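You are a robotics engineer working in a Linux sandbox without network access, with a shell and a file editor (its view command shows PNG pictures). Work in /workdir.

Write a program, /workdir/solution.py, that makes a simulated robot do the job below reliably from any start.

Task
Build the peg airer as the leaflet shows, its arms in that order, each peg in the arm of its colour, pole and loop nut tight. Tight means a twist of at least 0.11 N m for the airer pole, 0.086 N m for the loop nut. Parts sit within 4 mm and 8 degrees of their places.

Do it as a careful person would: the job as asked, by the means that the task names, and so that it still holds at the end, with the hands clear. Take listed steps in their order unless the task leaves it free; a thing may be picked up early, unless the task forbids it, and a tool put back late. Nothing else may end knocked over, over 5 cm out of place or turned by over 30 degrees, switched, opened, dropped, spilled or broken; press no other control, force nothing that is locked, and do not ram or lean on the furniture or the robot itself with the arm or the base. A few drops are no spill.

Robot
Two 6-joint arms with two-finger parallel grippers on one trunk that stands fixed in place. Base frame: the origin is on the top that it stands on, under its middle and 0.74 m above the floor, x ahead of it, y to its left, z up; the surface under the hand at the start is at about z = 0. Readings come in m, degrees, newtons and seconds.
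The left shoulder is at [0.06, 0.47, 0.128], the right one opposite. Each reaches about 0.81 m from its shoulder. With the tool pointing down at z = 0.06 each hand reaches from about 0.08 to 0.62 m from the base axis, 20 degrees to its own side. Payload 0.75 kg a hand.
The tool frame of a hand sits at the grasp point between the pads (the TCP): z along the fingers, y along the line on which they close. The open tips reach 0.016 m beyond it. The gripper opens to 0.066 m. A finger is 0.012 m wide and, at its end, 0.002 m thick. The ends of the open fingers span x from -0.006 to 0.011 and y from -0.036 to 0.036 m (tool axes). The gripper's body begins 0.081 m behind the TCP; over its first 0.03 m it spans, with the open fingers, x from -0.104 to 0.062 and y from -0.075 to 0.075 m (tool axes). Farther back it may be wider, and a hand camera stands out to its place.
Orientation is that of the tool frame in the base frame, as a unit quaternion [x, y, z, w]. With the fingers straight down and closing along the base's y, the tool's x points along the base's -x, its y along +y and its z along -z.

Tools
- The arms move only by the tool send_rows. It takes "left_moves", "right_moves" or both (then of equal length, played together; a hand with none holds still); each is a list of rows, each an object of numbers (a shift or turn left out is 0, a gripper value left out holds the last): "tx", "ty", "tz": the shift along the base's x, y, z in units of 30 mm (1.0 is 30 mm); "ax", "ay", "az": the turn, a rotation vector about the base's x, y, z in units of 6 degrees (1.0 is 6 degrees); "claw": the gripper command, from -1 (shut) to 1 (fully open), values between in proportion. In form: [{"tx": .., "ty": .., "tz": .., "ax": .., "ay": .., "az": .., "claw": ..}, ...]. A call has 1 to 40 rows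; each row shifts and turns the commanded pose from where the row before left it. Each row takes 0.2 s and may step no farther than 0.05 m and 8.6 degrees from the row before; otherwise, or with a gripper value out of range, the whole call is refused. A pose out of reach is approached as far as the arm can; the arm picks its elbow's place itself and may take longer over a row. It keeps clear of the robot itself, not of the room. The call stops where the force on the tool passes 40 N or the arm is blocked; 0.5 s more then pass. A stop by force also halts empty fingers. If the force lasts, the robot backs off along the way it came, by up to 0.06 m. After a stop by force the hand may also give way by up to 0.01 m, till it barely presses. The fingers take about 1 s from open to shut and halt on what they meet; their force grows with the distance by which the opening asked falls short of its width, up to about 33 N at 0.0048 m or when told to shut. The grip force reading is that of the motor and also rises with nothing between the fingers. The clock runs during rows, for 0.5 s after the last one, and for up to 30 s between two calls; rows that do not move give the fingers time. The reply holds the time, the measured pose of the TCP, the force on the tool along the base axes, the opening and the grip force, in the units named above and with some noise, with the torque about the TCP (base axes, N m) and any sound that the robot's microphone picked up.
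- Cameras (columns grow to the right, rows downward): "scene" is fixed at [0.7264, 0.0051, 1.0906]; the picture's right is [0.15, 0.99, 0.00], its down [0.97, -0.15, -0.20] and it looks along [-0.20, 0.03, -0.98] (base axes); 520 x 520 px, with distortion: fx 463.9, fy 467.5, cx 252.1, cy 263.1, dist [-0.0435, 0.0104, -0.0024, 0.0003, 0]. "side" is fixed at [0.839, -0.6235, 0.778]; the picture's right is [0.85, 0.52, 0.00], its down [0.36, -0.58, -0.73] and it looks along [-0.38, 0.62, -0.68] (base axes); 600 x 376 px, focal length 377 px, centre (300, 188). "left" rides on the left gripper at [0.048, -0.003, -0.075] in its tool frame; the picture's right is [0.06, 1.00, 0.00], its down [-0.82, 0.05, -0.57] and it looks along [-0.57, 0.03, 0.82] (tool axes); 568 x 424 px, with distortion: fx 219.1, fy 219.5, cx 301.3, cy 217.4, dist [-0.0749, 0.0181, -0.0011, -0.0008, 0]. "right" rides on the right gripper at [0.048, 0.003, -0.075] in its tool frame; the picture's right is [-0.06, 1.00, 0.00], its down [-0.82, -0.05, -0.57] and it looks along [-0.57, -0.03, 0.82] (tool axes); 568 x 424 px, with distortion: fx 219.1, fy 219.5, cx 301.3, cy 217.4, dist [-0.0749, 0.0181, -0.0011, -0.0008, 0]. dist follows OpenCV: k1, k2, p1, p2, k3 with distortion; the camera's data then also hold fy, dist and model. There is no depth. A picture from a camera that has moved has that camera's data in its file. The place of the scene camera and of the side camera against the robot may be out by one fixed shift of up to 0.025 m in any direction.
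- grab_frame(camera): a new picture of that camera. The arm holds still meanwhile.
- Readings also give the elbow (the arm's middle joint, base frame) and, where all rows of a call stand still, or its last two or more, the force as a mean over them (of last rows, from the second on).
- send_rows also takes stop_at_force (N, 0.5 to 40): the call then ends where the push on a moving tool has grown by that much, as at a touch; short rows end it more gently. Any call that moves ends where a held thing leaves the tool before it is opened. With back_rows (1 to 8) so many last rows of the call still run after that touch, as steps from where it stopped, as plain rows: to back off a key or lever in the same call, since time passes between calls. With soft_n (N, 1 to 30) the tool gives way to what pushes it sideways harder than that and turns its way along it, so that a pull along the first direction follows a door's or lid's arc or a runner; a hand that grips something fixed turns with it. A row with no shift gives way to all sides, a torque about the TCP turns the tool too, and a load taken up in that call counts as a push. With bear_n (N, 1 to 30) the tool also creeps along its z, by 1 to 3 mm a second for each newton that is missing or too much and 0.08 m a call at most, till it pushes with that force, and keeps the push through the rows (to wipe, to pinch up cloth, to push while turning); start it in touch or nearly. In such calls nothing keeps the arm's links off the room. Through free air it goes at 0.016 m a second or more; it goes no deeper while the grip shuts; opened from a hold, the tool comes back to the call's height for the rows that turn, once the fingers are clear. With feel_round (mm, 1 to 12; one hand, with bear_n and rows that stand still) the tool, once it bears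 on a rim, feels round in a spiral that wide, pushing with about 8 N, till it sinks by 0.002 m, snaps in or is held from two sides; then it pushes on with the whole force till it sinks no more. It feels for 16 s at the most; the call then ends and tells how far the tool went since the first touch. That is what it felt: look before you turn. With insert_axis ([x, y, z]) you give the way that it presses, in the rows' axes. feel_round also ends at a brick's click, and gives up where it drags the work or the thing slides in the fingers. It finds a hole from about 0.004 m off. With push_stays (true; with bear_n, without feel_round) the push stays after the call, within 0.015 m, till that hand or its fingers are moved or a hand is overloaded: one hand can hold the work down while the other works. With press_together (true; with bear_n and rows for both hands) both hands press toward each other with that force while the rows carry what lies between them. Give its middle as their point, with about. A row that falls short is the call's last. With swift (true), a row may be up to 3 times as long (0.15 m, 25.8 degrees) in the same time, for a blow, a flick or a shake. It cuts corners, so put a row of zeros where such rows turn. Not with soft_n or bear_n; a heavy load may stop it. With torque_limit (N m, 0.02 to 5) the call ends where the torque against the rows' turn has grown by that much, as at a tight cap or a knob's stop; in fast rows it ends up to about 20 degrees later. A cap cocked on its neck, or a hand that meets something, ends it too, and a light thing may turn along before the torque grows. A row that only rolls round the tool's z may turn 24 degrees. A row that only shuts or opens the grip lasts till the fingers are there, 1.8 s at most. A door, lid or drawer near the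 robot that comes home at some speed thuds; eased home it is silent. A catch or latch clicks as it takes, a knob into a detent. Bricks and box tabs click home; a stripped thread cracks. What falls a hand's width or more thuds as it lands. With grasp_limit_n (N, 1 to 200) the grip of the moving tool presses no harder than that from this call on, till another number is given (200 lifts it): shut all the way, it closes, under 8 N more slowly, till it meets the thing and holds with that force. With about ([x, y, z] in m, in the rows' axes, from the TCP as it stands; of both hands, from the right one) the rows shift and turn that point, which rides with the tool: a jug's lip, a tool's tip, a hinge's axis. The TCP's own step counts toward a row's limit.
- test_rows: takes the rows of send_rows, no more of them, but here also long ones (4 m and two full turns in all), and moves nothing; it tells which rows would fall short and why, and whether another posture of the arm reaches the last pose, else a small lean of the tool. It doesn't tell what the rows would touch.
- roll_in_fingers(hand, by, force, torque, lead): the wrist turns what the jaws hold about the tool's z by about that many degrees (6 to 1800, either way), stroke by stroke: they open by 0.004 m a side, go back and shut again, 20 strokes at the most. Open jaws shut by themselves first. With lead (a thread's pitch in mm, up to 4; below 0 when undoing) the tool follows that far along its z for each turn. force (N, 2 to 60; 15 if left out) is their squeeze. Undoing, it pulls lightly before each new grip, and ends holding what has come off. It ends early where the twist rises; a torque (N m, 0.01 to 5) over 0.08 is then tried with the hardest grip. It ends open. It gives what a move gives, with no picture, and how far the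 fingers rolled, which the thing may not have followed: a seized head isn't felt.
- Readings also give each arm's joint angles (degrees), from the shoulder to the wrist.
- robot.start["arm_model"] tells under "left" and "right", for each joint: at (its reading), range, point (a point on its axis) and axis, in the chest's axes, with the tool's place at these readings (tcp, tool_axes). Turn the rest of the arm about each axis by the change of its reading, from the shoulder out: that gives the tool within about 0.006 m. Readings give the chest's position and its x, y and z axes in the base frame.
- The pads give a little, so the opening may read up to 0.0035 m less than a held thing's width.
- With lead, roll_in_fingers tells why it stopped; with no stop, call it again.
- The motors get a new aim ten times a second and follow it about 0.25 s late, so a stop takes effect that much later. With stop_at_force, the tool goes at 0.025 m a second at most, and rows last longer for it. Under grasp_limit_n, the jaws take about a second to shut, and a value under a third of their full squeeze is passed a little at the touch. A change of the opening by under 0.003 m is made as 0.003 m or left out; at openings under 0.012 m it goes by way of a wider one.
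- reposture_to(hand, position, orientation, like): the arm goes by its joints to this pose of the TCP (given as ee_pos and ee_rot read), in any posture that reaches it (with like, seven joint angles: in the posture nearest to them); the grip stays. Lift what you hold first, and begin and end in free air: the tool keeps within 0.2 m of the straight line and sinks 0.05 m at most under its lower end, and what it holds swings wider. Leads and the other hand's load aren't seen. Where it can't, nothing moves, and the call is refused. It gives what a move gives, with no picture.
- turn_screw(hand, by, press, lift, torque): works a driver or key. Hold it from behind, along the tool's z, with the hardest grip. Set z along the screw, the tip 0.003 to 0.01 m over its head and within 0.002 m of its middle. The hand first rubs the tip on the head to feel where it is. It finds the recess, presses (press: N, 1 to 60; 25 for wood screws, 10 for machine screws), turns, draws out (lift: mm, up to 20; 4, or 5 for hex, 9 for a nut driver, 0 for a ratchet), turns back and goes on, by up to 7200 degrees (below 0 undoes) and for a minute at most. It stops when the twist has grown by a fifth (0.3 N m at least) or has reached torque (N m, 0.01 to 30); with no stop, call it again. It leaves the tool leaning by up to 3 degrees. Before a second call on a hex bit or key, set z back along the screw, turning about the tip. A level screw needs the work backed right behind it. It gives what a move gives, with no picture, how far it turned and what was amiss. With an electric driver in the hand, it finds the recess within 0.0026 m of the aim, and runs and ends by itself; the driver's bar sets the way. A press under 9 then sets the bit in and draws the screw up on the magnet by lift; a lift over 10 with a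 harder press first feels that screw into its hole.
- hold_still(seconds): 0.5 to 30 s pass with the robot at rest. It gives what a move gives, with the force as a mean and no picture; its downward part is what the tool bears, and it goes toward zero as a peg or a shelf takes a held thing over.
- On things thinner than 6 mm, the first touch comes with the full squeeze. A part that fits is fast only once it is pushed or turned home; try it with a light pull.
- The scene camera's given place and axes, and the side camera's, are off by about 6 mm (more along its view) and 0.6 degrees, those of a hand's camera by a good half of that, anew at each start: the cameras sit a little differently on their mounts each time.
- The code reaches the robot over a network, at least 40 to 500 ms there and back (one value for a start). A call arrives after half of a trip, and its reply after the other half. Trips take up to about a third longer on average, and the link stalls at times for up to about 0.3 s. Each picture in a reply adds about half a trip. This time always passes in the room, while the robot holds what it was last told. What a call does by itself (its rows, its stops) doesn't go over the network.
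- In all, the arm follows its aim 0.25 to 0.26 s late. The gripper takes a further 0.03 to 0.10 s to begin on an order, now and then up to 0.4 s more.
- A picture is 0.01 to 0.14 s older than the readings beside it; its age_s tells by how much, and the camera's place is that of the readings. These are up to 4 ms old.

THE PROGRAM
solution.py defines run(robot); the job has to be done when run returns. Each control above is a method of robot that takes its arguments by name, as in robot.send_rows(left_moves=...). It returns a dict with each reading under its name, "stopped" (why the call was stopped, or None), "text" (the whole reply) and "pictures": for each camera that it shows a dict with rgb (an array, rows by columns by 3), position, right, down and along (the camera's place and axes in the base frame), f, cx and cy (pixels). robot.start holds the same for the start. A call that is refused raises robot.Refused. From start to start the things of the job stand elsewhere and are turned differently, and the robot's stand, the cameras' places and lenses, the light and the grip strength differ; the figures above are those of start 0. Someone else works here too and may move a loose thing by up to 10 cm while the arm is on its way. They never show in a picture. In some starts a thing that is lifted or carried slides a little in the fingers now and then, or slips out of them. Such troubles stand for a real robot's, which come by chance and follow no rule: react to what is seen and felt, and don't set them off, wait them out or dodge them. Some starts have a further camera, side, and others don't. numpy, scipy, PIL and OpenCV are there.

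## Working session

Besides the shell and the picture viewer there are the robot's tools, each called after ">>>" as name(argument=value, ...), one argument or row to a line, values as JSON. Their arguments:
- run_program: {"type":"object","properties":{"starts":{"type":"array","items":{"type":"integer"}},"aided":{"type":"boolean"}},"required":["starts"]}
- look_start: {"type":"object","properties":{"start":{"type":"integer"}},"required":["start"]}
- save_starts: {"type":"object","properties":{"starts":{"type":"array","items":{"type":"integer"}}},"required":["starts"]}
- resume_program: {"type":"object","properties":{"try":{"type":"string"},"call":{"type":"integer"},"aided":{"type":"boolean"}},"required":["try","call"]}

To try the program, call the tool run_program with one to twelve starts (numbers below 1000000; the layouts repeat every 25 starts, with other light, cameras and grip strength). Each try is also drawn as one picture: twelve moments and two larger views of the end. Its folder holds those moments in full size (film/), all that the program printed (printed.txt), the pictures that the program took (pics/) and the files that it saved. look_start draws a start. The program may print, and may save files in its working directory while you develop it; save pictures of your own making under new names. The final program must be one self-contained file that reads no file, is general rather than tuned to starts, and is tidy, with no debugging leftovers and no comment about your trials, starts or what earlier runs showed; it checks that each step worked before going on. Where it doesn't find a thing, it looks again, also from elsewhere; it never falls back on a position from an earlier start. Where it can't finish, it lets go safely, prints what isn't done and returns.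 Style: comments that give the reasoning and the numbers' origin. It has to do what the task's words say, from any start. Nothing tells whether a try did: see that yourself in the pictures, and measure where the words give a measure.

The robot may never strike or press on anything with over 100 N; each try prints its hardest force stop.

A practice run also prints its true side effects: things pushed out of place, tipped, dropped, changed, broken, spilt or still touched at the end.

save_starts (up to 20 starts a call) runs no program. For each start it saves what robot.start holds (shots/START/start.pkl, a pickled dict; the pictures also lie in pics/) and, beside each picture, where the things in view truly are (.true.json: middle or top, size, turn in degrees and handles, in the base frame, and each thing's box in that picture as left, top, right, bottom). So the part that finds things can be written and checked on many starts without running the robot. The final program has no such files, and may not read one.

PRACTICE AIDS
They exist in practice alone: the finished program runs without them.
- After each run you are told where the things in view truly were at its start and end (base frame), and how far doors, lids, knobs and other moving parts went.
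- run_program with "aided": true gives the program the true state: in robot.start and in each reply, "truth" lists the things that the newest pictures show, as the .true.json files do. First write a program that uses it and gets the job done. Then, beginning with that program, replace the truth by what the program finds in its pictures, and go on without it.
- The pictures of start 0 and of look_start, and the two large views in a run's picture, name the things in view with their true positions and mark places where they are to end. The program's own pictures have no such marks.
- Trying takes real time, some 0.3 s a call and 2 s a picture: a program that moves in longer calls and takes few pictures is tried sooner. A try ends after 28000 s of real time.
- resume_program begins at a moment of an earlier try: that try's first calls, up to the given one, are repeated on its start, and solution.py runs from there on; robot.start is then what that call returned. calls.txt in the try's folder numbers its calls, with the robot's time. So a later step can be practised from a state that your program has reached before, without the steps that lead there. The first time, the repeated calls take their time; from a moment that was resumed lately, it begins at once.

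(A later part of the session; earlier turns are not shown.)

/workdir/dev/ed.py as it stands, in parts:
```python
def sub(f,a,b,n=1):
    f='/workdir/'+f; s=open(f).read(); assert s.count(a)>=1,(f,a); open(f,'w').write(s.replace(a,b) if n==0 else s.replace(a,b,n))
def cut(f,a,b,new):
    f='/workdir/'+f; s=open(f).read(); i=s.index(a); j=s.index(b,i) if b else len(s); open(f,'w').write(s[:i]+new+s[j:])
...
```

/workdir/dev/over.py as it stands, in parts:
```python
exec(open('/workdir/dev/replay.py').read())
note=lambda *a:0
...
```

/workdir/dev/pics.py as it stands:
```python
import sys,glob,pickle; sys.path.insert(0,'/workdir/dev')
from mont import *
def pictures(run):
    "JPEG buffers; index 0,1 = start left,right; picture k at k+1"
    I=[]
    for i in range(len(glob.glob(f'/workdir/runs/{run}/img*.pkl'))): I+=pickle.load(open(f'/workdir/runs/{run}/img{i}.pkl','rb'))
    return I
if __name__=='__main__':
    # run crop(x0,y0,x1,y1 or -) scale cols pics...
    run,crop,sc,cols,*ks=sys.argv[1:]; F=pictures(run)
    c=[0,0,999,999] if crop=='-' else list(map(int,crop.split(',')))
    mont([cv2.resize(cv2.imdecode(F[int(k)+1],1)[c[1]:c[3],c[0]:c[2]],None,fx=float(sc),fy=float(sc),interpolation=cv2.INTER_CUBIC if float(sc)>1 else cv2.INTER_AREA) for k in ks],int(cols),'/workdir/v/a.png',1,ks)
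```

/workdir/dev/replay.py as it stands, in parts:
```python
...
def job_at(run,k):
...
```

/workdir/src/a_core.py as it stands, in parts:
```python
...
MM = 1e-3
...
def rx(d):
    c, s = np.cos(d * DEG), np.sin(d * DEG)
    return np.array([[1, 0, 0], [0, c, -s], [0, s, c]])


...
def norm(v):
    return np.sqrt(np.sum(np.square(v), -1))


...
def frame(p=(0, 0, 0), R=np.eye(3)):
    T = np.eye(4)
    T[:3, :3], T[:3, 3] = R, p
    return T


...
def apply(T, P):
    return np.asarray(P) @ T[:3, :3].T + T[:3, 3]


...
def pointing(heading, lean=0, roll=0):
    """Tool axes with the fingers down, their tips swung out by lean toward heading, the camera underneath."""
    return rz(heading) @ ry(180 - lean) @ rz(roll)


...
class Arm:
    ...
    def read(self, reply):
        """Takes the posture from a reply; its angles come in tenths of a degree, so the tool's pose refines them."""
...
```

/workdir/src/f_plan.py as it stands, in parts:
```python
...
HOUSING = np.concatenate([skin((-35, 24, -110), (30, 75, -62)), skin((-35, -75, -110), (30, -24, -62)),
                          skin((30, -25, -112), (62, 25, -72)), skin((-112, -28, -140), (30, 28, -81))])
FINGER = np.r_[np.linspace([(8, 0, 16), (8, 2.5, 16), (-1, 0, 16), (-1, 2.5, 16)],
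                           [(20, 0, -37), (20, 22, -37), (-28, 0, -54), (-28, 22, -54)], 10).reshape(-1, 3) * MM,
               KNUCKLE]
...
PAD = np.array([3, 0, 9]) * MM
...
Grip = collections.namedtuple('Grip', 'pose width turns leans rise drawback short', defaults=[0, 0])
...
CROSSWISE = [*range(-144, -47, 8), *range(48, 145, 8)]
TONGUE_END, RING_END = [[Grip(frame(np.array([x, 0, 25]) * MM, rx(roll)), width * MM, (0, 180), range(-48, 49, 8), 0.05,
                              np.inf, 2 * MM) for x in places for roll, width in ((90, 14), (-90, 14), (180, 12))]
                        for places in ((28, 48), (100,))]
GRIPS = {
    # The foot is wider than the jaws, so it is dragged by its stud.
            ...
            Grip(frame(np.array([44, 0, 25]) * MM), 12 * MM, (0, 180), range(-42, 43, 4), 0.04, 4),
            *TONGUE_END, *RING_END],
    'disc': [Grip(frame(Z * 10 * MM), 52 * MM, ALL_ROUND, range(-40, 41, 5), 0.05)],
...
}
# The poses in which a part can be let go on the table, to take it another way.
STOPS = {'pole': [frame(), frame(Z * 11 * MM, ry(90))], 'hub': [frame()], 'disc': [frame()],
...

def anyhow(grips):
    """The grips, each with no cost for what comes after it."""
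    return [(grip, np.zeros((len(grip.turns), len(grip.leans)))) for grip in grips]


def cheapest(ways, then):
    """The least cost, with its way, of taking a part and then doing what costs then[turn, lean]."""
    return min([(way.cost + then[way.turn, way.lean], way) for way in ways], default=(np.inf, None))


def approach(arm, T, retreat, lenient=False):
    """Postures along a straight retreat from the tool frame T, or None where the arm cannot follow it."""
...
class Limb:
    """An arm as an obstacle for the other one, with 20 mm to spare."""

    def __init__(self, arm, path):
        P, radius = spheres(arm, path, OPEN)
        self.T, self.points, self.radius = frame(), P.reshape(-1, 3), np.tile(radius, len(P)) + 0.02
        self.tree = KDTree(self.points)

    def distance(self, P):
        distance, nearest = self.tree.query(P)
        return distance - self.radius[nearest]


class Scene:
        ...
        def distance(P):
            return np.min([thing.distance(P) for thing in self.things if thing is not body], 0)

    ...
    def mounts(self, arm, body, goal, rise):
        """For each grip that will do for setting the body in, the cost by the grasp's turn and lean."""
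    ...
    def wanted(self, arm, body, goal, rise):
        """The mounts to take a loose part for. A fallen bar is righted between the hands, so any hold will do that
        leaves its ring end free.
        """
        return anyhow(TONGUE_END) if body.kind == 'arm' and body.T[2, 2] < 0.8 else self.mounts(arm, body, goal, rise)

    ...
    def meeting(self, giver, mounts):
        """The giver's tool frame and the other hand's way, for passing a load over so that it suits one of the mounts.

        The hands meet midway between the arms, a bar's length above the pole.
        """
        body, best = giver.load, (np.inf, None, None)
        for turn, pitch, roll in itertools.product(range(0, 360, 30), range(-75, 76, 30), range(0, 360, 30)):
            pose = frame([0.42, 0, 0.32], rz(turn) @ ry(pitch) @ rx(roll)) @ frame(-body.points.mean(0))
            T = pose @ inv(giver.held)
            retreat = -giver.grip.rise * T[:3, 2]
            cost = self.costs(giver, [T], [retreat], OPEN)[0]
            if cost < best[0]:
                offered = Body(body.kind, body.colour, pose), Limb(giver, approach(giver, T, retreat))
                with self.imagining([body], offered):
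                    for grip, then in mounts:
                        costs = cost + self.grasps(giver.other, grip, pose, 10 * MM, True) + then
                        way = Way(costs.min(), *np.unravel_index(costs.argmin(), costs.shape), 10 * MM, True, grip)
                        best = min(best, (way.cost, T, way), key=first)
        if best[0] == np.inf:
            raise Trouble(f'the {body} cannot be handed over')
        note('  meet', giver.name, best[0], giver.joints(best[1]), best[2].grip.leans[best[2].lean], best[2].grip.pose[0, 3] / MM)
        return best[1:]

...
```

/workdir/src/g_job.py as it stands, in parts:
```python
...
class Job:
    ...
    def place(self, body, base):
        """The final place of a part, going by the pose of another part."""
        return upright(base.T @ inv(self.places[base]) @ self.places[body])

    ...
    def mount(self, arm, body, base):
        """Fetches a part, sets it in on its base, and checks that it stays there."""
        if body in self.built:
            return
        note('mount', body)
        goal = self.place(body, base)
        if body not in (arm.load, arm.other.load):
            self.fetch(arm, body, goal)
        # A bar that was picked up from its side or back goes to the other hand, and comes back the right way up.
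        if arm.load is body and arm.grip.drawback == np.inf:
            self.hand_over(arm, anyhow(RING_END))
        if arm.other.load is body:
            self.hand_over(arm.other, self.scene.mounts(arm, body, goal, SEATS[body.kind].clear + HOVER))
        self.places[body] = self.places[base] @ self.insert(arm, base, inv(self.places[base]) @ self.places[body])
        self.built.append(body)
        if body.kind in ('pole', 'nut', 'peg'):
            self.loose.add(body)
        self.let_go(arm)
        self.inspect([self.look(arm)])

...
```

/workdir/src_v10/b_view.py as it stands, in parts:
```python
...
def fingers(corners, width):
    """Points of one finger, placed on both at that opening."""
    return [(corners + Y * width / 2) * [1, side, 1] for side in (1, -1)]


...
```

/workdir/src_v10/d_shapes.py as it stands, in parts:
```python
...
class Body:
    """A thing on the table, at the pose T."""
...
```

```bash
cd /workdir && cat src/a_core.py
```

```text
"""Builds the peg airer: pole, hub, five arms in the leaflet's order, clamp disc, loop nut, and a peg in each arm.

The parts fit with about half a millimetre to spare, while the arms' readings are several millimetres and degrees
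off. So the hand cameras first survey the table, which calibrates each arm, shows the leaflet and locates everything.
From then on each part is measured again from close by before it is taken, measured in the fingers together with the
place it goes to, felt into that place, and looked at once more. A step that fails is planned anew from what is seen.

Lengths are in metres and angles in degrees, unless said otherwise. A frame T is a 4 x 4 matrix, and a posture q holds
an arm's six joint angles. The airer's arms are called bars here, to tell them from the robot's.
"""
import collections
import contextlib
import functools
import itertools
import operator

import cv2
import numpy as np
from scipy.spatial import Delaunay, KDTree
from scipy.spatial.transform import Rotation

MM = 1e-3
DEG = np.pi / 180
X, Y, Z = np.eye(3)
first = operator.itemgetter(0)


# ---------------------------------------------------------------- frames

def rx(d):
    c, s = np.cos(d * DEG), np.sin(d * DEG)
    return np.array([[1, 0, 0], [0, c, -s], [0, s, c]])


def ry(d):
    c, s = np.cos(d * DEG), np.sin(d * DEG)
    return np.array([[c, 0, s], [0, 1, 0], [-s, 0, c]])


def rz(d):
    c, s = np.cos(d * DEG), np.sin(d * DEG)
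    return np.array([[c, -s, 0], [s, c, 0], [0, 0, 1]])


def norm(v):
    return np.sqrt(np.sum(np.square(v), -1))


def unit(v):
    """Vectors scaled to length 1, along the last axis."""
    return v / np.maximum(norm(v), 1e-12)[..., None]


def wrap(d, period=360):
    """The angle brought to within half a period of zero."""
    return (d + period / 2) % period - period / 2


def bearing(v):
    """The direction of a vector as seen from above."""
    return np.arctan2(v[1], v[0]) / DEG


def frame(p=(0, 0, 0), R=np.eye(3)):
    T = np.eye(4)
    T[:3, :3], T[:3, 3] = R, p
    return T


def inv(T):
    return frame(-T[:3, :3].T @ T[:3, 3], T[:3, :3].T)


def apply(T, P):
    return np.asarray(P) @ T[:3, :3].T + T[:3, 3]


def twist(x):
    """The frame of a shift x[:3] and a rotation vector x[3:]."""
    return frame(x[:3], cv2.Rodrigues(np.array(x[3:], float))[0])


def untwist(T):
    return np.r_[T[:3, 3], Rotation.from_matrix(T[:3, :3]).as_rotvec()]


def shifted(T, d):
    return frame(d) @ T


def between(A, B, t):
    """The frame a share t of the way from A to B."""
    turn = Rotation.from_matrix(B[:3, :3] @ A[:3, :3].T).as_rotvec()
    return frame(A[:3, 3] + (B[:3, 3] - A[:3, 3]) * t, cv2.Rodrigues(turn * t)[0] @ A[:3, :3])


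def apart(A, B):
    """Distance (m) and angle (degrees) between two frames."""
    d = untwist(inv(A) @ B)
    return norm(d[:3]), norm(d[3:]) / DEG


def swings(pivot, turn, angles):
    """The moves that turn things about an axis of the pivot frame (turn: rx, ry or rz) by each of the angles."""
    return [pivot @ frame(R=turn(angle)) @ inv(pivot) for angle in angles]


def pointing(heading, lean=0, roll=0):
    """Tool axes with the fingers down, their tips swung out by lean toward heading, the camera underneath."""
    return rz(heading) @ ry(180 - lean) @ rz(roll)


# ---------------------------------------------------------------- the arms

# Links and joint ranges, as in the robot's arm model; the elbow sits 60 mm off the upper arm's line.
UPPER_ARM, FOREARM, HAND = np.array([0.05955, 0, 0.3]), 0.3, 0.1997
LOWEST = np.array([-175, -104, 2, -175, -105, -175.])
HIGHEST = np.array([175, 70, 178, 175, 126, 175.])
# How far each joint stops short of its aim through friction (degrees), and how much torque it gives per degree beyond
# that (N m); both are measured by comparing aims with readings.
PLAY = np.array([0.15, 1.3, 0.3, 0.12, 0.35, 0.33])
STIFFNESS = np.array([3.5, 3.8, 4.5, 1.6, 2.8, 1.6])
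# Degrees per row at which the soft joints still follow without swinging.
PACE = np.array([4.5, 4.5, 6, 11, 11, 11])
JOINT = np.eye(6)
OPEN = 0.066


class Trouble(Exception):
    """A step cannot be done, or did not work."""


def burden(q):
    """The factor on each joint's play and sag: the shoulder's grow with the moment of the arm's weight.

    The upper arm has 1.8 times the forearm's share in that moment, and its line lies 11 degrees off the joint's zero.
    """
    moment = 1.8 * np.sin((q[1] + 11) * DEG) + np.sin((q[1] + q[2]) * DEG)
    return np.array([1, (abs(moment) + 0.5) / 2.8, 1, 1, 1, 1])


class Arm:
    """One arm: its kinematics, its calibration, what it holds, and moves that allow for its soft joints.

    Moves are planned in joint angles, where friction and sag are simple, and only then turned into rows.
    """

    def __init__(self, robot, name, reply):
        self.robot, self.name = robot, name
        self.sign = -1 if name == 'left' else 1
        self.shoulder = np.array([0.06, -0.47 * self.sign, 0.128])
        self.other = None
        self.cal = np.zeros(17)             # see CAL_SPREAD
        self.mount = None                   # the camera's frame on the tool, as its pictures give it
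        self.load = self.grip = None        # the body in the fingers, and by which of its grips
        self.source = None                  # where the pads were when they took it
        self.gripped = self.held = None     # its frame in the tool's: as it was taken, and as last seen
        self.chances = 0                    # tries left at setting it in with this hold
        self.retreat = None                 # the shift that takes the hand back to free air
        self.sag = np.array([0, 1.5, 0, 0, 0.3, 0])     # degrees by which weight bends each joint; learnt on the way
        self.way = np.zeros(6)              # which way each joint last turned, from -1 to 1
        self.read(reply)
        self.aim = self.q                   # the posture that is commanded

    def chain(self, q):
        """The uncalibrated tool frame in a posture, with a point on each joint's axis and those axes."""
        R0 = rz(q[0])
        R1 = R0 @ ry(q[1])
        R2 = R1 @ ry(q[2])
        R3 = R2 @ rz(q[3])
        R = R3 @ ry(q[4]) @ rz(q[5])
        elbow = self.shoulder + R1 @ UPPER_ARM
        wrist = elbow + R2[:, 2] * FOREARM
        pivots = np.array([self.shoulder, self.shoulder, elbow, wrist, wrist, wrist])
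        axes = np.array([Z, R1[:, 1], R2[:, 1], R3[:, 2], R3[:, 1], R[:, 2]])
        return frame(wrist + R[:, 2] * HAND, R), pivots, axes

    def nominal(self, q):
        return self.chain(q)[0]

    def stand(self, cal):
        """How the arm's base is truly shifted and tilted."""
        return frame(self.shoulder) @ twist(np.r_[cal[:5], 0]) @ frame(-self.shoulder)

    def tool(self, q=None, cal=None):
        """The true tool frame, by default in the present posture."""
        q, cal = self.q if q is None else q, self.cal if cal is None else cal
        return self.stand(cal) @ self.nominal(q + cal[5:11] / DEG)

    def camera(self, q, cal=None):
        cal = self.cal if cal is None else cal
        return self.tool(q, cal) @ self.mount @ twist(cal[11:])

    def joints(self, T, reach=0.604):
        """The posture, elbow up, that puts the true tool at T, or None. Stretched out, the wrist is 0.606 m away."""
        T = inv(self.stand(self.cal)) @ T
        w = T[:3, 3] - T[:3, 2] * HAND - self.shoulder
        if not 0.22 < norm(w) < reach:
            return None
        upper, crook = norm(UPPER_ARM), np.arctan2(UPPER_ARM[0], UPPER_ARM[2])
        bend = np.arccos((w @ w - upper ** 2 - FOREARM ** 2) / (2 * upper * FOREARM))
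        lift = np.arctan2(norm(w[:2]), w[2]) - np.arctan2(FOREARM * np.sin(bend), upper + FOREARM * np.cos(bend))
        M = (rz(bearing(w)) @ ry((lift + bend) / DEG)).T @ T[:3, :3]
        q = np.array([bearing(w), (lift - crook) / DEG, (bend + crook) / DEG, bearing(M[:2, 2]),
                      np.arccos(min(M[2, 2], 1)) / DEG, bearing(M[2, :2] * [-1, 1])])
        both = np.array([q, q - self.cal[5:11] / DEG])
        return both[1] if np.all((both > LOWEST + 3) & (both < HIGHEST - 3)) else None

    def raised(self, T, height):
        """The tool frame T raised by that height, and leant as far as it takes to stay well within reach."""
        across = np.cross(unit((T[:3, 3] - self.shoulder) * [1, 1, 0]), Z)
        for lean in range(0, 60, 2):
            above = frame(T[:3, 3] + height * Z, cv2.Rodrigues(across * lean * DEG)[0] @ T[:3, :3])
            if norm(apply(above, -HAND * Z) - self.shoulder) < 0.59:
                break
        return above

    def read(self, reply):
        """Takes the posture from a reply; its angles come in tenths of a degree, so the tool's pose refines them."""
        self.reply = reply
        s = self.sign
        # The third of the seven angles is fixed, and the left arm's rolls count the other way round.
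        q = np.array(reply[self.name + '_joint angles'])[[0, 1, 3, 4, 5, 6]] * [s, 1, 1, s, 1, s]
        T, pivots, axes = self.chain(q)
        turn = Rotation.from_quat(reply[self.name + '_ee_rot']) * Rotation.from_matrix(T[:3, :3].T)
        # Least squares, each reading weighed by its rounding: 0.1 mm, 0.001 rad and 0.03 degrees.
        miss = np.r_[(reply[self.name + '_ee_pos'] - T[:3, 3]) / 1e-4, turn.as_rotvec() / 1e-3, np.zeros(6)]
        J = np.r_[np.cross(axes, T[:3, 3] - pivots).T * DEG / 1e-4, axes.T * DEG / 1e-3, np.eye(6) / 0.03]
        self.q = q + np.linalg.lstsq(J, miss, rcond=None)[0]
        self.width = reply[self.name + '_gripper_width']

    def send(self, rows):
        """Plays rows, 40 to a call, and raises Trouble where the arm is stopped or its load slips."""
        for i in range(0, len(rows), 40):
            try:
                self.read(self.robot.send_rows(**{self.name + '_moves': rows[i:i + 40]}))
                text = self.reply['text']
                stopped = self.reply['stopped'] or 'now the measured' in text or 'out of reach' in text
            except self.robot.Refused:
                stopped = True
            if stopped:
                note('STOP', self.reply['stopped'], self.reply['text'].split('clock')[0])
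                # A stop resets what is commanded, for both arms.
                for arm in self, self.other:
                    arm.read(self.reply)
                    arm.anchor()
            if self.has_slipped():
                body, self.load = self.load, None
                if self.jaws(0) > 3 * MM:
                    self.load = body
                    raise Trouble(f'the {body} slid down to a thinner part')
                body.T, body.strayed = frame(self.tool()[:3, 3] * [1, 1, 0]), True
                raise Trouble(f'the {body} left the fingers')
            if stopped:
                raise Trouble(f'the {self.name} arm was stopped')

    def has_slipped(self):
        """Whether the fingers have closed further on the load than the pads' give explains."""
        return self.load and self.width < self.grip.width - 6 * MM

    def steer(self, aims, rest=0, most=8.4):
        """Commands these postures in turn, in rows just within the limits of 50 mm and 8.6 degrees, then rests."""
        rows = []
        for aim in aims:
            A, B = self.nominal(self.aim), self.nominal(aim)
            shift, turn = B[:3, 3] - A[:3, 3], Rotation.from_matrix(B[:3, :3] @ A[:3, :3].T).as_rotvec(degrees=True)
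            n = int(max(norm(shift) / 0.048, norm(turn) / most)) + 1
            rows += [dict(zip(('tx', 'ty', 'tz', 'ax', 'ay', 'az'), (np.r_[shift / 0.03, turn / 6] / n).tolist()))] * n
            self.aim = aim
        self.send(rows + [{'tx': 0.0}] * rest)

    def roll(self, degrees, lowering=0):
        """Rolls the wrist, after a lowering. A pure roll may take 24 degrees a row; a long one goes by its middle."""
        shares = [0] * bool(np.any(lowering)) + [0.5] * bool(abs(degrees) > 90) + [1]
        self.steer([self.aim + lowering + JOINT[5] * degrees * share for share in shares], most=23.9)

    def aims(self, path):
        """What to command so that the joints truly follow the path: ahead by their play, and up by their sag."""
        if any(q is None for q in path):
            raise Trouble(f'the {self.name} arm does not reach')
        aims, before = [], self.q
        for q in path:
            self.way = np.clip(self.way + (q - before) / 0.1, -1, 1)
            aims.append(q + (self.way * PLAY - self.sag) * burden(q))
            before = q
        return aims

    def follow(self, path):
        """Moves along a path of postures, and puts most of the error at its end down to sag."""
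        self.steer(self.aims(path), 2)
        self.sag += 0.7 * np.clip(self.q - path[-1], -1.5, 1.5) * burden(self.q)

    def anchor(self):
        """Makes the commanded pose known by setting it outright, where the arm is; rows only ever add to it."""
        self.aim = self.q - self.sag * burden(self.q)
        T = self.nominal(self.aim)
        try:
            self.read(self.robot.reposture_to(hand=self.name, position=T[:3, 3].tolist(),
                                              orientation=Rotation.from_matrix(T[:3, :3]).as_quat().tolist(),
                                              like=list(self.reply[self.name + '_joint angles'])))
        except self.robot.Refused:
            self.aim = self.q
        self.way = np.zeros(6)

    def travel(self, path):
        """Moves through free air along a path of postures, easing in and out so that nothing swings."""
        rows = np.r_[0, np.cumsum(np.max(abs(np.diff(path, axis=0)) / PACE, 1))]
        n = int(1.5 * rows[-1]) + 2
        t = np.arange(1, n + 1) / n
        eased = rows[-1] * (t - 0.7 * np.sin(2 * np.pi * t) / (2 * np.pi))
        self.follow(np.transpose([np.interp(eased, rows, angles) for angles in np.transpose(path)]))
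        if max(abs(self.q - path[-1])) > 12:
            self.anchor()
            raise Trouble(f'the {self.name} arm did not get there')

    def line(self, T, step=0.012):
        """Moves the tool straight to T, at 60 mm a second."""
        here = self.tool()
        distance, angle = apart(here, T)
        n = int(max(distance / step, angle / 5)) + 1
        path = [self.joints(between(here, T, k / n)) for k in range(1, n + 1)]
        if any(q is None for q in path) or abs(np.diff([self.q] + path, axis=0)).max() > 25:
            note('  line', self.q, *path)
            raise Trouble(f'the {self.name} arm cannot follow a line')
        self.follow(path)

    def joint_step(self, shift, turn=(0, 0, 0)):
        """The change of posture that gives a small shift and turn (radians) of the tool."""
        T, pivots, axes = self.chain(self.q)
        return np.linalg.solve(np.r_[np.cross(axes, T[:3, 3] - pivots).T, axes.T] * DEG, np.r_[shift, turn])

    def lowering(self, depth, way=None):
        """The change of aim that lowers the tool by the shoulder alone, first taking up most of that joint's play.

        The shoulder sticks over about 20 mm of height, the other joints over 1 to 3 mm. So fine moves set the height
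        with it and then leave it alone. With way 0 its aim is left in the middle of the play, so that it doesn't press.
        """
        step = depth / norm(self.tool()[:2, 3] - self.shoulder[:2]) / DEG
        way = np.sign(step) if way is None else way
        slack = (way - self.way[1]) * PLAY * burden(self.q) * 0.85
        self.way[1] = way
        return JOINT[1] * (slack + step)

    def sink(self, depth):
        self.steer([self.aim + self.lowering(depth)], 1)

    def settle(self, point, place, across=1.1 * MM, height=2 * MM):
        """Nudges a point of the tool to a place, till the readings show it there; the limits widen if that drags on."""
        idle = np.zeros(3)
        for k in range(12):
            here = apply(self.tool(), point)
            miss, patience = place - here, max(1, k / 3)
            if abs(miss[2]) > height * np.sqrt(patience):
                step = 0.7 * miss * Z
                self.sink(-step[2])
            elif norm(miss[:2]) > across * patience:
                step = 0.7 * miss * [1, 1, 0]
                self.steer([self.aim + self.joint_step(step)], 1)
            else:
                break
            # Nudges that come to nothing add up to a push; more than the shoulder's play means an obstacle.
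            idle += step - (apply(self.tool(), point) - here)
            if norm(idle) > 0.025:
                raise Trouble(f'the {self.name} hand is held up')
        note('  settle', k, (apply(self.tool(), point) - place) / MM)

    def seat(self, point, place, rim, floor, press=7 * MM, widest=7 * MM):
        """Lowers a point of the tool onto a place by feel, and tells whether it came to rest on something.

        The point is at height rim where the parts first meet, and at floor where they sit. The force readings are too
        rough for this, so touch is told by the point lagging behind its aim by press, at about 1 N a millimetre. If
        that happens above the floor, the hand circles ever wider, up to widest, till the part drops in.
        """
        here = apply(self.tool(), point)
        place, bottom = np.array(place[:2]), place[2] - 10 * MM
        wanted = here[2]
        radius, phase, offset = 0, 0, np.zeros(3)
        per_metre = JOINT[1] / norm(here[:2] - self.shoulder[:2]) / DEG
        slack = self.lowering(0.1 * MM)
        for _ in range(90):
            inside = here[2] < rim - 4 * MM
            stalled = here[2] - wanted > press
            if here[2] < bottom or stalled and (here[2] < floor + 2.5 * MM or radius > widest):
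                break
            if inside:
                # Once the parts engage, they know better than the camera where the axis is.
                place += 0.3 * (here[:2] - place)
            aim = self.aim + slack + self.joint_step(np.r_[place - here[:2], 0] * (0.25 if stalled else 0.5))
            slack = 0
            if stalled:
                # The spiral grows by about 0.8 mm a turn, less than the 1 mm of play that it looks for.
                radius = max(radius + 0.25 * MM, 1.5 * MM)
                aims = []
                for _ in range(2):
                    phase += 55
                    aim = aim + self.joint_step(rz(phase) @ X * radius - offset)
                    offset = rz(phase) @ X * radius
                    aims.append(aim)
            else:
                aim, radius, offset = aim - self.joint_step(offset), 0, np.zeros(3)
                # Long steps while nothing can be in the way, short ones near the rim and the floor.
                room = min(wanted, here[2]) - (floor if inside else rim)
                if room > 14 * MM and here[2] - wanted < 3 * MM:
                    wanted -= 6 * MM
                    aims = [aim + self.joint_step(-6 * MM * Z * k / 2) for k in (1, 2)]
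                else:
                    wanted -= 2.5 * MM
                    aims = [aim + per_metre * 2.5 * MM]
            self.steer(aims)
            here = apply(self.tool(), point)
            wanted = min(wanted, here[2])
            trace(here[:2] - place, here[2] - rim, radius)
        note('  seat', traced(), 'floor', (floor - rim) / MM)
        # Take the push off, lest the hand jump when it lets go.
        self.steer([self.aim - per_metre * (here[2] - wanted) - self.joint_step(offset)])
        return stalled

    def pressing(self, point):
        """A function that bears down with a given force on what the point touches, and returns the point's height."""
        aim, start = self.aim + self.lowering(0.1 * MM), apply(self.tool(), point)
        per_metre = JOINT[1] / norm(start[:2] - self.shoulder[:2]) / DEG

        def bear(force):
            _, pivots, axes = self.chain(self.q)
            here = apply(self.tool(), point)
            aim[:] += self.joint_step(0.5 * (start - here) * [1, 1, 0])
            # Each joint is aimed ahead by its share of the force, so the push is straight down. A small circle shakes
            # off the friction that would turn it aside; it is narrowed where a stretched arm would be too stiff, and
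            # under a hard push, to which it may add 10 N.
            loaded = aim + per_metre * (start - here)[2] - np.cross(axes, here - pivots)[:, 2] * force / STIFFNESS
            shakes = [self.joint_step(offset) for offset in circle(6) * min(1.5, (32 - force) / 10) * MM]
            self.steer([loaded + shake / max(1, max(abs(shake)) / 0.5) for shake in shakes] + [loaded])
            note('    bear', self.name, force, (apply(self.tool(), point) - start) / MM, self.reply[self.name + '_ft_force'])
            return apply(self.tool(), point)[2]
        return bear

    def jaws(self, width):
        self.send([{'claw': float(np.clip(2 * width / OPEN - 1, -1, 1))}])
        return self.width

    def pinch(self, body, width):
        """Shuts the fingers on a body of that width; the pads give by up to 3.5 mm, and a slanted body reads wider."""
        if not -4.5 * MM < self.jaws(0) - width < 3.5 * MM:
            raise Trouble(f'the fingers missed the {body}')
        note('  grip', body, self.width / MM)
```

```bash
cd /workdir && grep -n "'arm'" -A4 src/d_shapes.py | head -30; grep -n "RESTS" -A22 src/e_find.py | head -50; cat dev/dry.py | head -60
```

```text
124:    'arm': ([Block((-6.5, -5.75, 18), (115, 5.75, 32)), Block((-6.5, -4.5, 0), (6.5, 4.5, 18)),
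125-             Round(14.6, 18, 32, bore=10.2, x=127.5)], []),
126-    'disc': ([Round(26.3, 0, 12)], []),
127-    'nut': ([Round(13, 0, 14), Loop(14.6, 3.6, 31)], []),
128-    'peg': ([Round(13, 64.3, 74), Round(13, 74, 76, top=11), Round(9, 50.5, 64.3), Clip(6.5, 14, 50.5, top=7),
8:RESTS = {
9-    'foot': [(frame(), [0], 0)],
10-    'pole': [(frame(Z * 4 * MM), [0], 0.3), (frame(Z * 13 * MM, ry(90)), range(0, 360, 8), 3),
11-             (frame(Z * 13 * MM, ry(55)), range(0, 360, 10), 8), (frame(Z * 9 * MM, ry(25)), range(0, 360, 20), 8)],
12-    'hub': [(frame(Z * 4 * MM), range(0, 72, 9), 0.3)],
13-    'disc': [(frame(Z * 4 * MM), [0], 0.3)],
14-    'nut': [(frame(Z * 4 * MM), range(0, 180, 20), 0.3), (frame(Z * 16 * MM, rx(100)), range(0, 360, 15), 8)],
15-    'arm': [(frame(Z * 6 * MM), range(0, 360, 6), 0.5), (frame(Z * MM, ry(7.5)), range(0, 360, 6), 4),
16-            (frame(Z * 9 * MM, ry(-4) @ rx(90)), range(0, 360, 6), 4),
17-            (frame(Z * 9 * MM, ry(-4) @ rx(-90)), range(0, 360, 6), 4),
18-            (frame(Z * 34 * MM, rx(180)), range(0, 360, 6), 4)],
19-    'peg': [(frame(Z * 2 * MM), [0], 0.5), (frame(Z * 8 * MM, ry(85)), range(0, 360, 15), 8),
20-            (frame(Z * 78 * MM, rx(180)), [0], 0.5)],
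21-    'parts tray': [(frame(), range(-90, 90, 5), 0), (frame(), range(90, 270, 5), 0)],
22-    'arm tray': [(frame(), range(-90, 90, 5), 0)],
23-}
24-
25-
26-def layers(body, views, others, ground):
27-    """A function of height: how much of the body's colour the views agree on, over each ground cell.
28-
29-    Only at a thing's true height do views from different places agree. The leaflet's drawings and known things of the
30-    same colour are masked out, and views from over 0.4 m away count for little.
--
83:    for fallen, (pose, turns, tilt) in enumerate(RESTS[body.kind]):
84-        filters, n = slices(body, pose)
85-        turners = [cv2.getRotationMatrix2D((n, n), turn, 1) for turn in turns]
86-        scores = np.array([sum(cv2.filter2D(layer(h), -1, cv2.warpAffine(level, M, level.shape),
87-                                            borderType=cv2.BORDER_REPLICATE) for h, level in filters) for M in turners])
88-        top = max(top, scores.max())
89-        for _ in range(3):
90-            k, i, j = np.unravel_index(scores.argmax(), scores.shape)
91-            score, body.T = scores[k, i, j], frame(ground[i, j], rz(turns[k])) @ pose
92-            if score < 0.6 * top:
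93-                break
94-            scores[:, norm(ground - ground[i, j]) < 0.02] = -1
95-            near = sorted((view for view in views if len(body.outline(view, others)[0]) > 12),
96-                          key=lambda view: norm(view.T[:3, 3] - body.T[:3, 3]))[:7]
97-            support, _ = fit([body], near, (8, 8, 3 if tilt else 0, tilt, tilt, 8), others)
98-            if tilt > 1:
99-                support, _ = fit([body], near, (8,) * 6, others, frame(apply(body.T, body.points.mean(0))))
100-            sunk = apply(body.T, body.points)[:, 2].min() < -5 * MM
101-            # Glare and labels are white, too, so white parts need the best outline, above all where they may tilt.
102-            needed = 0.6 + 0.1 * (tilt > 1) if body.colour == 'white' else 0.35 if score > 0.4 else 0.5
103-            if not sunk and support > needed:
104-                found.append((support + 0.6 * score - 0.1 * bool(fallen), support, body.T))
105-            DBG.append((round(float(score), 2), round(float(support), 2)))
exec(open('/workdir/dev/off.py').read())
import traceback
spy=peek=lambda *a:None
def steer(self,aims,rest=0,most=0): self.aim=aims[-1]; self.q=self.aim.copy(); self.reply['left_moment']=[0,0,.3*(J.turned[J.nut]>2200 if J.nut in J.built else J.turned[J.pole]>1100)]
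PLAY=PLAY*0
Arm.steer=steer
def jaws(self,w):
    self.width=min(w,OPEN)
    if w==0:
        d,w=min((norm((t.T@g.pose)[:3,3]-apply(self.tool(),PAD)),g.width) for t in J.scene.things for g in GRIPS.get(t.kind,()))
        if d<.01: self.width=w
    return self.width
Arm.jaws=jaws
def seat(self,point,place,rim,floor,*a,**k):
    self.line(shifted(self.tool(),np.r_[place[:2],floor]-apply(self.tool(),point))); return True
Arm.seat=seat
fit=lambda *a,**k:(1,50)
Job.in_sight=lambda s,b,v:True
ST['n']=0; Job.see_airer=lambda s,v:s.stand_airer(s.foot.T)
class V_: pass
def look(self,arm):
    if not arm.load: arm.jaws(OPEN)
    v=V_(); v.q=arm.q; return v
Job.check_peg=lambda s,p,v:(s.loose.discard(p),s.stand_airer(s.foot.T)); Job.look=look; Job.inspect=lambda s,a:s.stand_airer(s.foot.T); Job.search=lambda s,b:0
def job(run):
    global J,note
    out=[]; note=lambda *a:out.append(' '.join(str(np.round(x,2)) if isinstance(x,(np.ndarray,float)) else str(x) for x in a)) if a[0].strip() not in ('settle','refit','grip','stroke','mount','drag','height','proud','bear') else 0
    class R: start=pickle.load(open(f'runs/{run}/log.pkl','rb'))[0]
    J=Job(R); t0=time.time()
    for a,c in zip(J.arms,pickle.load(open(f'cache/{run}.pkl','rb'))[0]): a.cal=c; a.sag=np.zeros(6); a.q=a.aim=PARK.copy()
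    def survey():
        W=pickle.load(open(f'cache/{run}.world','rb')); J.leaflet=Body(*W[0]); J.places.update({p:frame(R=rz(72*k))@frame([o,0,h]) for P,o,h in ((J.bars,POCKET,.116),(J.pegs,POCKET+RING,.0835)) for k,p in enumerate(P)})
        J.scene.things=[J.leaflet,J.foot,J.disc,J.hub,J.pole,J.nut,*J.trays,*J.bars,*J.pegs]
        for b in J.scene.things: b.T=[w[2] for w in W if w[:2]==(b.kind,b.colour)][0]
    J.survey=survey
    try: J.build(); J.finish(); res='OK'
    except Exception as e: res='FAIL '+(str(e) if isinstance(e,Trouble) else traceback.format_exc()[-260:])
    open(f'cache/{run}.dry','w').write('\n'.join(out))
    short=[o for o in dict.fromkeys(out) if o.startswith(('TROUBLE','press'))]
    return f'{run[9:]} t{time.time()-t0:.0f} {res} via {sum("via" in o for o in out)} {short}'
if 'drop' in sys.argv[0]: job=None
runs=[r for r in survey_runs() if len(sys.argv)<2 or r[9:] in sys.argv[1:]]
if job: print('\n'.join(pmap(job,runs)))
```

```bash
cd /workdir && cat > /tmp/t36.py <<'E'
exec(open('/workdir/dev/replay.py').read())
note=lambda *a:0
J,v=job_at('048_start508',52); b=J.B['yellow arm']; S=J.scene; S.canopy=Body('canopy',None,frame(J.foot.T[:3,3]))
M=S.mounts(J.right,b,J.place(b,J.hub),.03)
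print(list(M[0][0].leans))
for g,t in M: print(np.minimum(t,99).round(0).astype(int))
def hand(T,w):
    P=np.r_[np.concatenate(fingers(FINGER,w)),HOUSING,np.linspace(-.14*Z,-.2*Z,4)]
    return apply(T,P),np.repeat([0,5*MM,40*MM],[2*len(FINGER),len(HOUSING),4])
def gap(A,B,wa=.034,wb=.034):
    (P,r),(Q,s)=hand(A,wa),hand(B,wb); return (norm(P[:,None]-Q)-r[:,None]-s).min()/MM
def G(x,roll,turn,lean): return frame(np.array([x,0,25])*MM,rx(roll))@frame(R=pointing(turn,lean))@frame(-PAD-2*MM*Z)
L=range(-80,81,16)
print('left x=100 leans',list(L))
for name,R in [('mount 180,38',G(13,0,180,38)),('mount 0,-38',G(13,0,0,-38)),('mount 0,-22',G(13,0,0,-22)),('mount44 0,-22',G(44,0,0,-22))]:
    for roll in (90,180):
        for turn in (0,180): print(name,'| roll',roll,'turn',turn,[round(gap(R,G(100,roll,turn,l))) for l in L])
print('first: best gap over left roll 180 leans<=48/<=64, right leans',list(range(-48,49,16)))
for x in (28,48):
  for roll in (90,180):
    for turn in (0,180):
        print(x,roll,turn,[[round(max(gap(G(x,roll,turn,l),G(100,180,t,k)) for t in (0,180) for k in range(-m,m+1,16))) for l in range(-48,49,16)] for m in (48,64)])
print('self', [round((b.distance(apply(b.T,hand(G(100,180,t,l),.012)[0][2*len(FINGER):]))).min()/MM) for t in (0,180) for l in L])
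E
python3 /tmp/t36.py
```

```text
[-42, -38, -34, -30, -26, -22, -18, -14, -10, -6, -2, 2, 6, 10, 14, 18, 22, 26, 30, 34, 38, 42]
[[ 3  3  3 99 99 99 99 99 99 99 99 99 99 99 99 99 99 99 99 99 99 99]
 [99 99 99 99 99 99 99 99 99 99 99 99 99 99 99 99 99 99 99 10 10 11]]
[[ 6  5  5  5  5 99 99 99 99 99 99 99 99 99 99 99 99 99 99 99 99 99]
 [99 99 99 99 99 99 99 99 99 99 99 99 99 99 99 99 99 10 10 11 12 13]]
left x=100 leans [-80, -64, -48, -32, -16, 0, 16, 32, 48, 64, 80]
mount 180,38 | roll 90 turn 0 [-1, 2, -4, -2, -6, -6, -6, -8, -5, -4, -4]
mount 180,38 | roll 90 turn 180 [-4, -6, -7, -7, -6, -8, -4, -2, 0, 1, 0]
mount 180,38 | roll 180 turn 0 [16, 20, 21, 20, 20, 21, 22, 21, 9, 1, -2]
mount 180,38 | roll 180 turn 180 [-3, 1, 11, 21, 22, 20, 20, 20, 20, 20, 18]
mount 0,-38 | roll 90 turn 0 [-7, -8, -3, -6, -7, -7, -6, -6, -8, -8, -3]
mount 0,-38 | roll 90 turn 180 [-6, -7, -3, -8, -8, -6, -5, -6, -4, -4, -8]
mount 0,-38 | roll 180 turn 0 [-6, 0, 13, 26, 27, 25, 25, 25, 9, 0, -2]
mount 0,-38 | roll 180 turn 180 [-2, 0, 12, 25, 25, 26, 27, 26, 20, 4, -3]
mount 0,-22 | roll 90 turn 0 [-1, -4, -2, 3, 1, -4, -3, -5, -7, -7, -5]
mount 0,-22 | roll 90 turn 180 [-7, -5, -6, -6, -3, -7, -1, -1, -2, -1, -1]
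mount 0,-22 | roll 180 turn 0 [20, 36, 48, 48, 48, 47, 47, 30, 8, -1, -3]
mount 0,-22 | roll 180 turn 180 [-7, -1, 11, 34, 48, 48, 48, 48, 47, 43, 25]
mount44 0,-22 | roll 90 turn 0 [-6, -6, -6, -2, -6, -7, -6, -4, -6, -3, 4]
mount44 0,-22 | roll 90 turn 180 [2, -7, -4, -6, -7, -6, -8, -2, -5, -7, -6]
mount44 0,-22 | roll 180 turn 0 [-7, 24, 31, 29, 29, 28, 29, 28, 15, 4, 3]
mount44 0,-22 | roll 180 turn 180 [1, 2, 8, 22, 30, 29, 29, 30, 30, 20, -2]
first: best gap over left roll 180 leans<=48/<=64, right leans [-48, -32, -16, 0, 16, 32, 48]
28 90 0 [[-1, -2, 9, 22, 54, 64, 64], [2, -2, 9, 22, 57, 64, 64]]
28 90 180 [[63, 63, 63, 54, 29, 6, -2], [63, 63, 63, 56, 31, 6, 0]]
28 180 0 [[-8, -9, -8, -5, 13, 50, 59], [-1, -6, -5, -3, 37, 59, 59]]
28 180 180 [[59, 59, 50, 25, -5, -10, -8], [59, 59, 60, 52, 23, 3, 0]]
48 90 0 [[4, -2, -3, 13, 42, 45, 46], [6, 4, -3, 13, 42, 45, 46]]
48 90 180 [[45, 45, 44, 38, 13, 0, 3], [45, 45, 44, 38, 16, 1, 3]]
48 180 0 [[-2, -7, -15, -8, 0, 37, 39], [2, -4, -6, -5, 25, 40, 39]]
48 180 180 [[39, 39, 31, 6, -7, -6, -3], [39, 39, 40, 32, 4, -2, 2]]
self [32, 32, 33, 35, 53, 58, 39, 14, 4, -1, 0, 1, -5, 3, 11, 32, 55, 56, 41, 34, 30, 33]
```

```bash
cd /workdir && cat dev/ed.py && python3 - <<'E'
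exec(open('/workdir/dev/ed.py').read())
cut(F,"TONGUE_END, RING_END = [[","GRIPS = {","""FALLEN_BAR = [Grip(frame(np.array([x, 0, 25]) * MM, rx(roll)), width * MM, (0, 180), range(-48, 49, 8), 0.05, np.inf,
                   2 * MM) for x in (28, 48, 100) for roll, width in ((90, 14), (-90, 14), (180, 12))]
NEAR_TONGUE, UNDER_RING = FALLEN_BAR[:6], FALLEN_BAR[-1]
""")
sub(F,"*TONGUE_END, *RING_END]","*FALLEN_BAR]")
E
grep -n "FALLEN_BAR" -A3 src/f_plan.py | head -20
```

```text
def sub(f,a,b,n=1):
    f='/workdir/'+f; s=open(f).read(); assert s.count(a)>=1,(f,a); open(f,'w').write(s.replace(a,b) if n==0 else s.replace(a,b,n))
def cut(f,a,b,new):
    f='/workdir/'+f; s=open(f).read(); i=s.index(a); j=s.index(b,i) if b else len(s); open(f,'w').write(s[:i]+new+s[j:])
A,B,C,D,E,F,G=['src/'+n+'.py' for n in ('a_core','b_view','c_calib','d_shapes','e_find','f_plan','g_job')]
import textwrap,re
def _at(f,start,k=0):
    L=open('/workdir/'+f).read().split('\n'); I=[i for i,l in enumerate(L) if l.strip().startswith(start)]
    assert I,(f,start); i=I[k]; return L,i,' '*(len(L[i])-len(L[i].lstrip()))
def com(f,start,text,k=0):
    L,i,p=_at(f,start,k); L[i:i]=sum([textwrap.wrap(t,120,initial_indent=p+'# ',subsequent_indent=p+'# ') for t in text.split('\n')],[]); open('/workdir/'+f,'w').write('\n'.join(L))
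def doc(f,start,text,k=0):
    L,i,p=_at(f,start,k); p+='    '
    if L[i+1].strip().startswith('"""'):
        j=i+1
        while not (L[j].rstrip().endswith('"""') and (j>i+1 or len(L[j].strip())>3)): j+=1
        del L[i+1:j+1]
        if not L[i+1]: del L[i+1]
    W=[]
    for t in ('"""'+text).split('\n'): W+=textwrap.wrap(t,120,initial_indent=p,subsequent_indent=p)+['']
    W=[W[0]+'"""'] if len(W)==2 else W[:-1]+[p+'"""']
    L[i+1:i+1]=W+['']*start.startswith('class'); open('/workdir/'+f,'w').write('\n'.join(L))
26:FALLEN_BAR = [Grip(frame(np.array([x, 0, 25]) * MM, rx(roll)), width * MM, (0, 180), range(-48, 49, 8), 0.05, np.inf,
27-                   2 * MM) for x in (28, 48, 100) for roll, width in ((90, 14), (-90, 14), (180, 12))]
28:NEAR_TONGUE, UNDER_RING = FALLEN_BAR[:6], FALLEN_BAR[-1]
29-GRIPS = {
30-    # The foot is wider than the jaws, so it is dragged by its stud.
31-    'foot': [Grip(frame(Z * 30.7 * MM), 8 * MM, (*range(66, 115, 12), *range(246, 295, 12)), range(-32, 33, 8), 0.05)],
--
37:            *FALLEN_BAR],
38-    'disc': [Grip(frame(Z * 10 * MM), 52 * MM, ALL_ROUND, range(-40, 41, 5), 0.05)],
39-    # The fingers pass on either side of the nut's loop, or come from the side when it lies flat.
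40-    'nut': [Grip(frame(Z * 11 * MM), 26 * MM, (0, 180), range(-120, 121, 5), 0.07),
```

```bash
cd /workdir && python3 - <<'E'
exec(open('/workdir/dev/ed.py').read())
cut(F,"FALLEN_BAR = [Grip","GRIPS = {","""FALLEN_BAR = {(x, roll): Grip(frame(np.array([x, 0, 25]) * MM, rx(roll)), width * MM, (0, 180), range(-48, 49, 8), 0.05,
                              np.inf, 2 * MM) for x in (28, 48, 100) for roll, width in ((90, 14), (-90, 14), (180, 12))}
""")
sub(F,"# The poses in which a part can be let go on the table","""# A fallen bar is righted between the hands. One lifts it near the tongue, leaning away from the ring, and the other
# takes it from underneath near the ring, which leaves its top free. Each grip comes with a cost by turn and lean.
LIFTS = [(grip, np.where(np.outer([1, -1], grip.leans) >= 24 * (roll == 180), x / 20, np.inf))
         for (x, roll), grip in FALLEN_BAR.items() if x < 100]
RELAYS = [(FALLEN_BAR[100, 180], 0)]
# The poses in which a part can be let go on the table""")
cut(F,"def anyhow(grips):","def cheapest(","")
sub(F,'''        """The mounts to take a loose part for. A fallen bar is righted between the hands, so any hold will do that
        leaves its ring end free.
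        """
        return anyhow(TONGUE_END) if''','''        """The grips, with their costs, that a loose part has to be taken by."""
        return LIFTS if''')
sub(G,"anyhow(RING_END)","RELAYS")
sub(F,'''    """An arm as an obstacle for the other one, with 20 mm to spare."""

    def __init__(self, arm, path):''','''    """An arm as an obstacle for the other one."""

    def __init__(self, arm, path, spare=0.02):''')
sub(F,"np.tile(radius, len(P)) + 0.02","np.tile(radius, len(P)) + spare")
sub(F,"Limb(giver, approach(giver, T, retreat))","Limb(giver, approach(giver, T, retreat), 0.012)")
E
time python3 dev/drydrop.py arm 234 18 2>&1 | cut -c1-330
```

```text
multiprocessing.pool.RemoteTraceback: 
"""
Traceback (most recent call last):
  File "/workdir/dev/drydrop.py", line 17, in case
    d=J.handy_pocket(); J.built+=order[:order.index(b)]; J.stand_airer(frame(spot,rz(d-72*(J.bars.index(b) if kind=='arm' else 4))))
  File "src/g_job.py", line 689, in handy_pocket
    costs = [min(then.min() for _, then in self.scene.mounts(self.right, self.bars[0], T, 0.03)) for T in pockets]
                                           ~~~~~~~~~~~~~~~~~^^^^^^^^^^^^^^^^^^^^^^^^^^^^^^^^^^^
  File "src/f_plan.py", line 289, in mounts
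    for grip in GRIPS[body.kind] if grip.drawback < np.inf]
                                    ^^^^^^^^^^^^^
AttributeError: 'tuple' object has no attribute 'drawback'
"""

The above exception was the direct cause of the following exception:

Traceback (most recent call last):
  File "/workdir/dev/drydrop.py", line 36, in <module>
    print('\n'.join(pmap(case,[(kind,int(rests[i%len(rests)]),i) for i in range(s0,s0+int(n))])))
                    ~~~~^^^^^^^^^^^^^^^^^^^^^^^^^^^^^^^^^^^^^^^^^^^^^^^^^^^^^^^^^^^^^^^^^^^^^^^
  File "<string>", line 26, in pmap
AttributeError: 'tuple' object has no attribute 'drawback'
real	0m4.969s
user	0m8.666s
sys	0m0.601s
```

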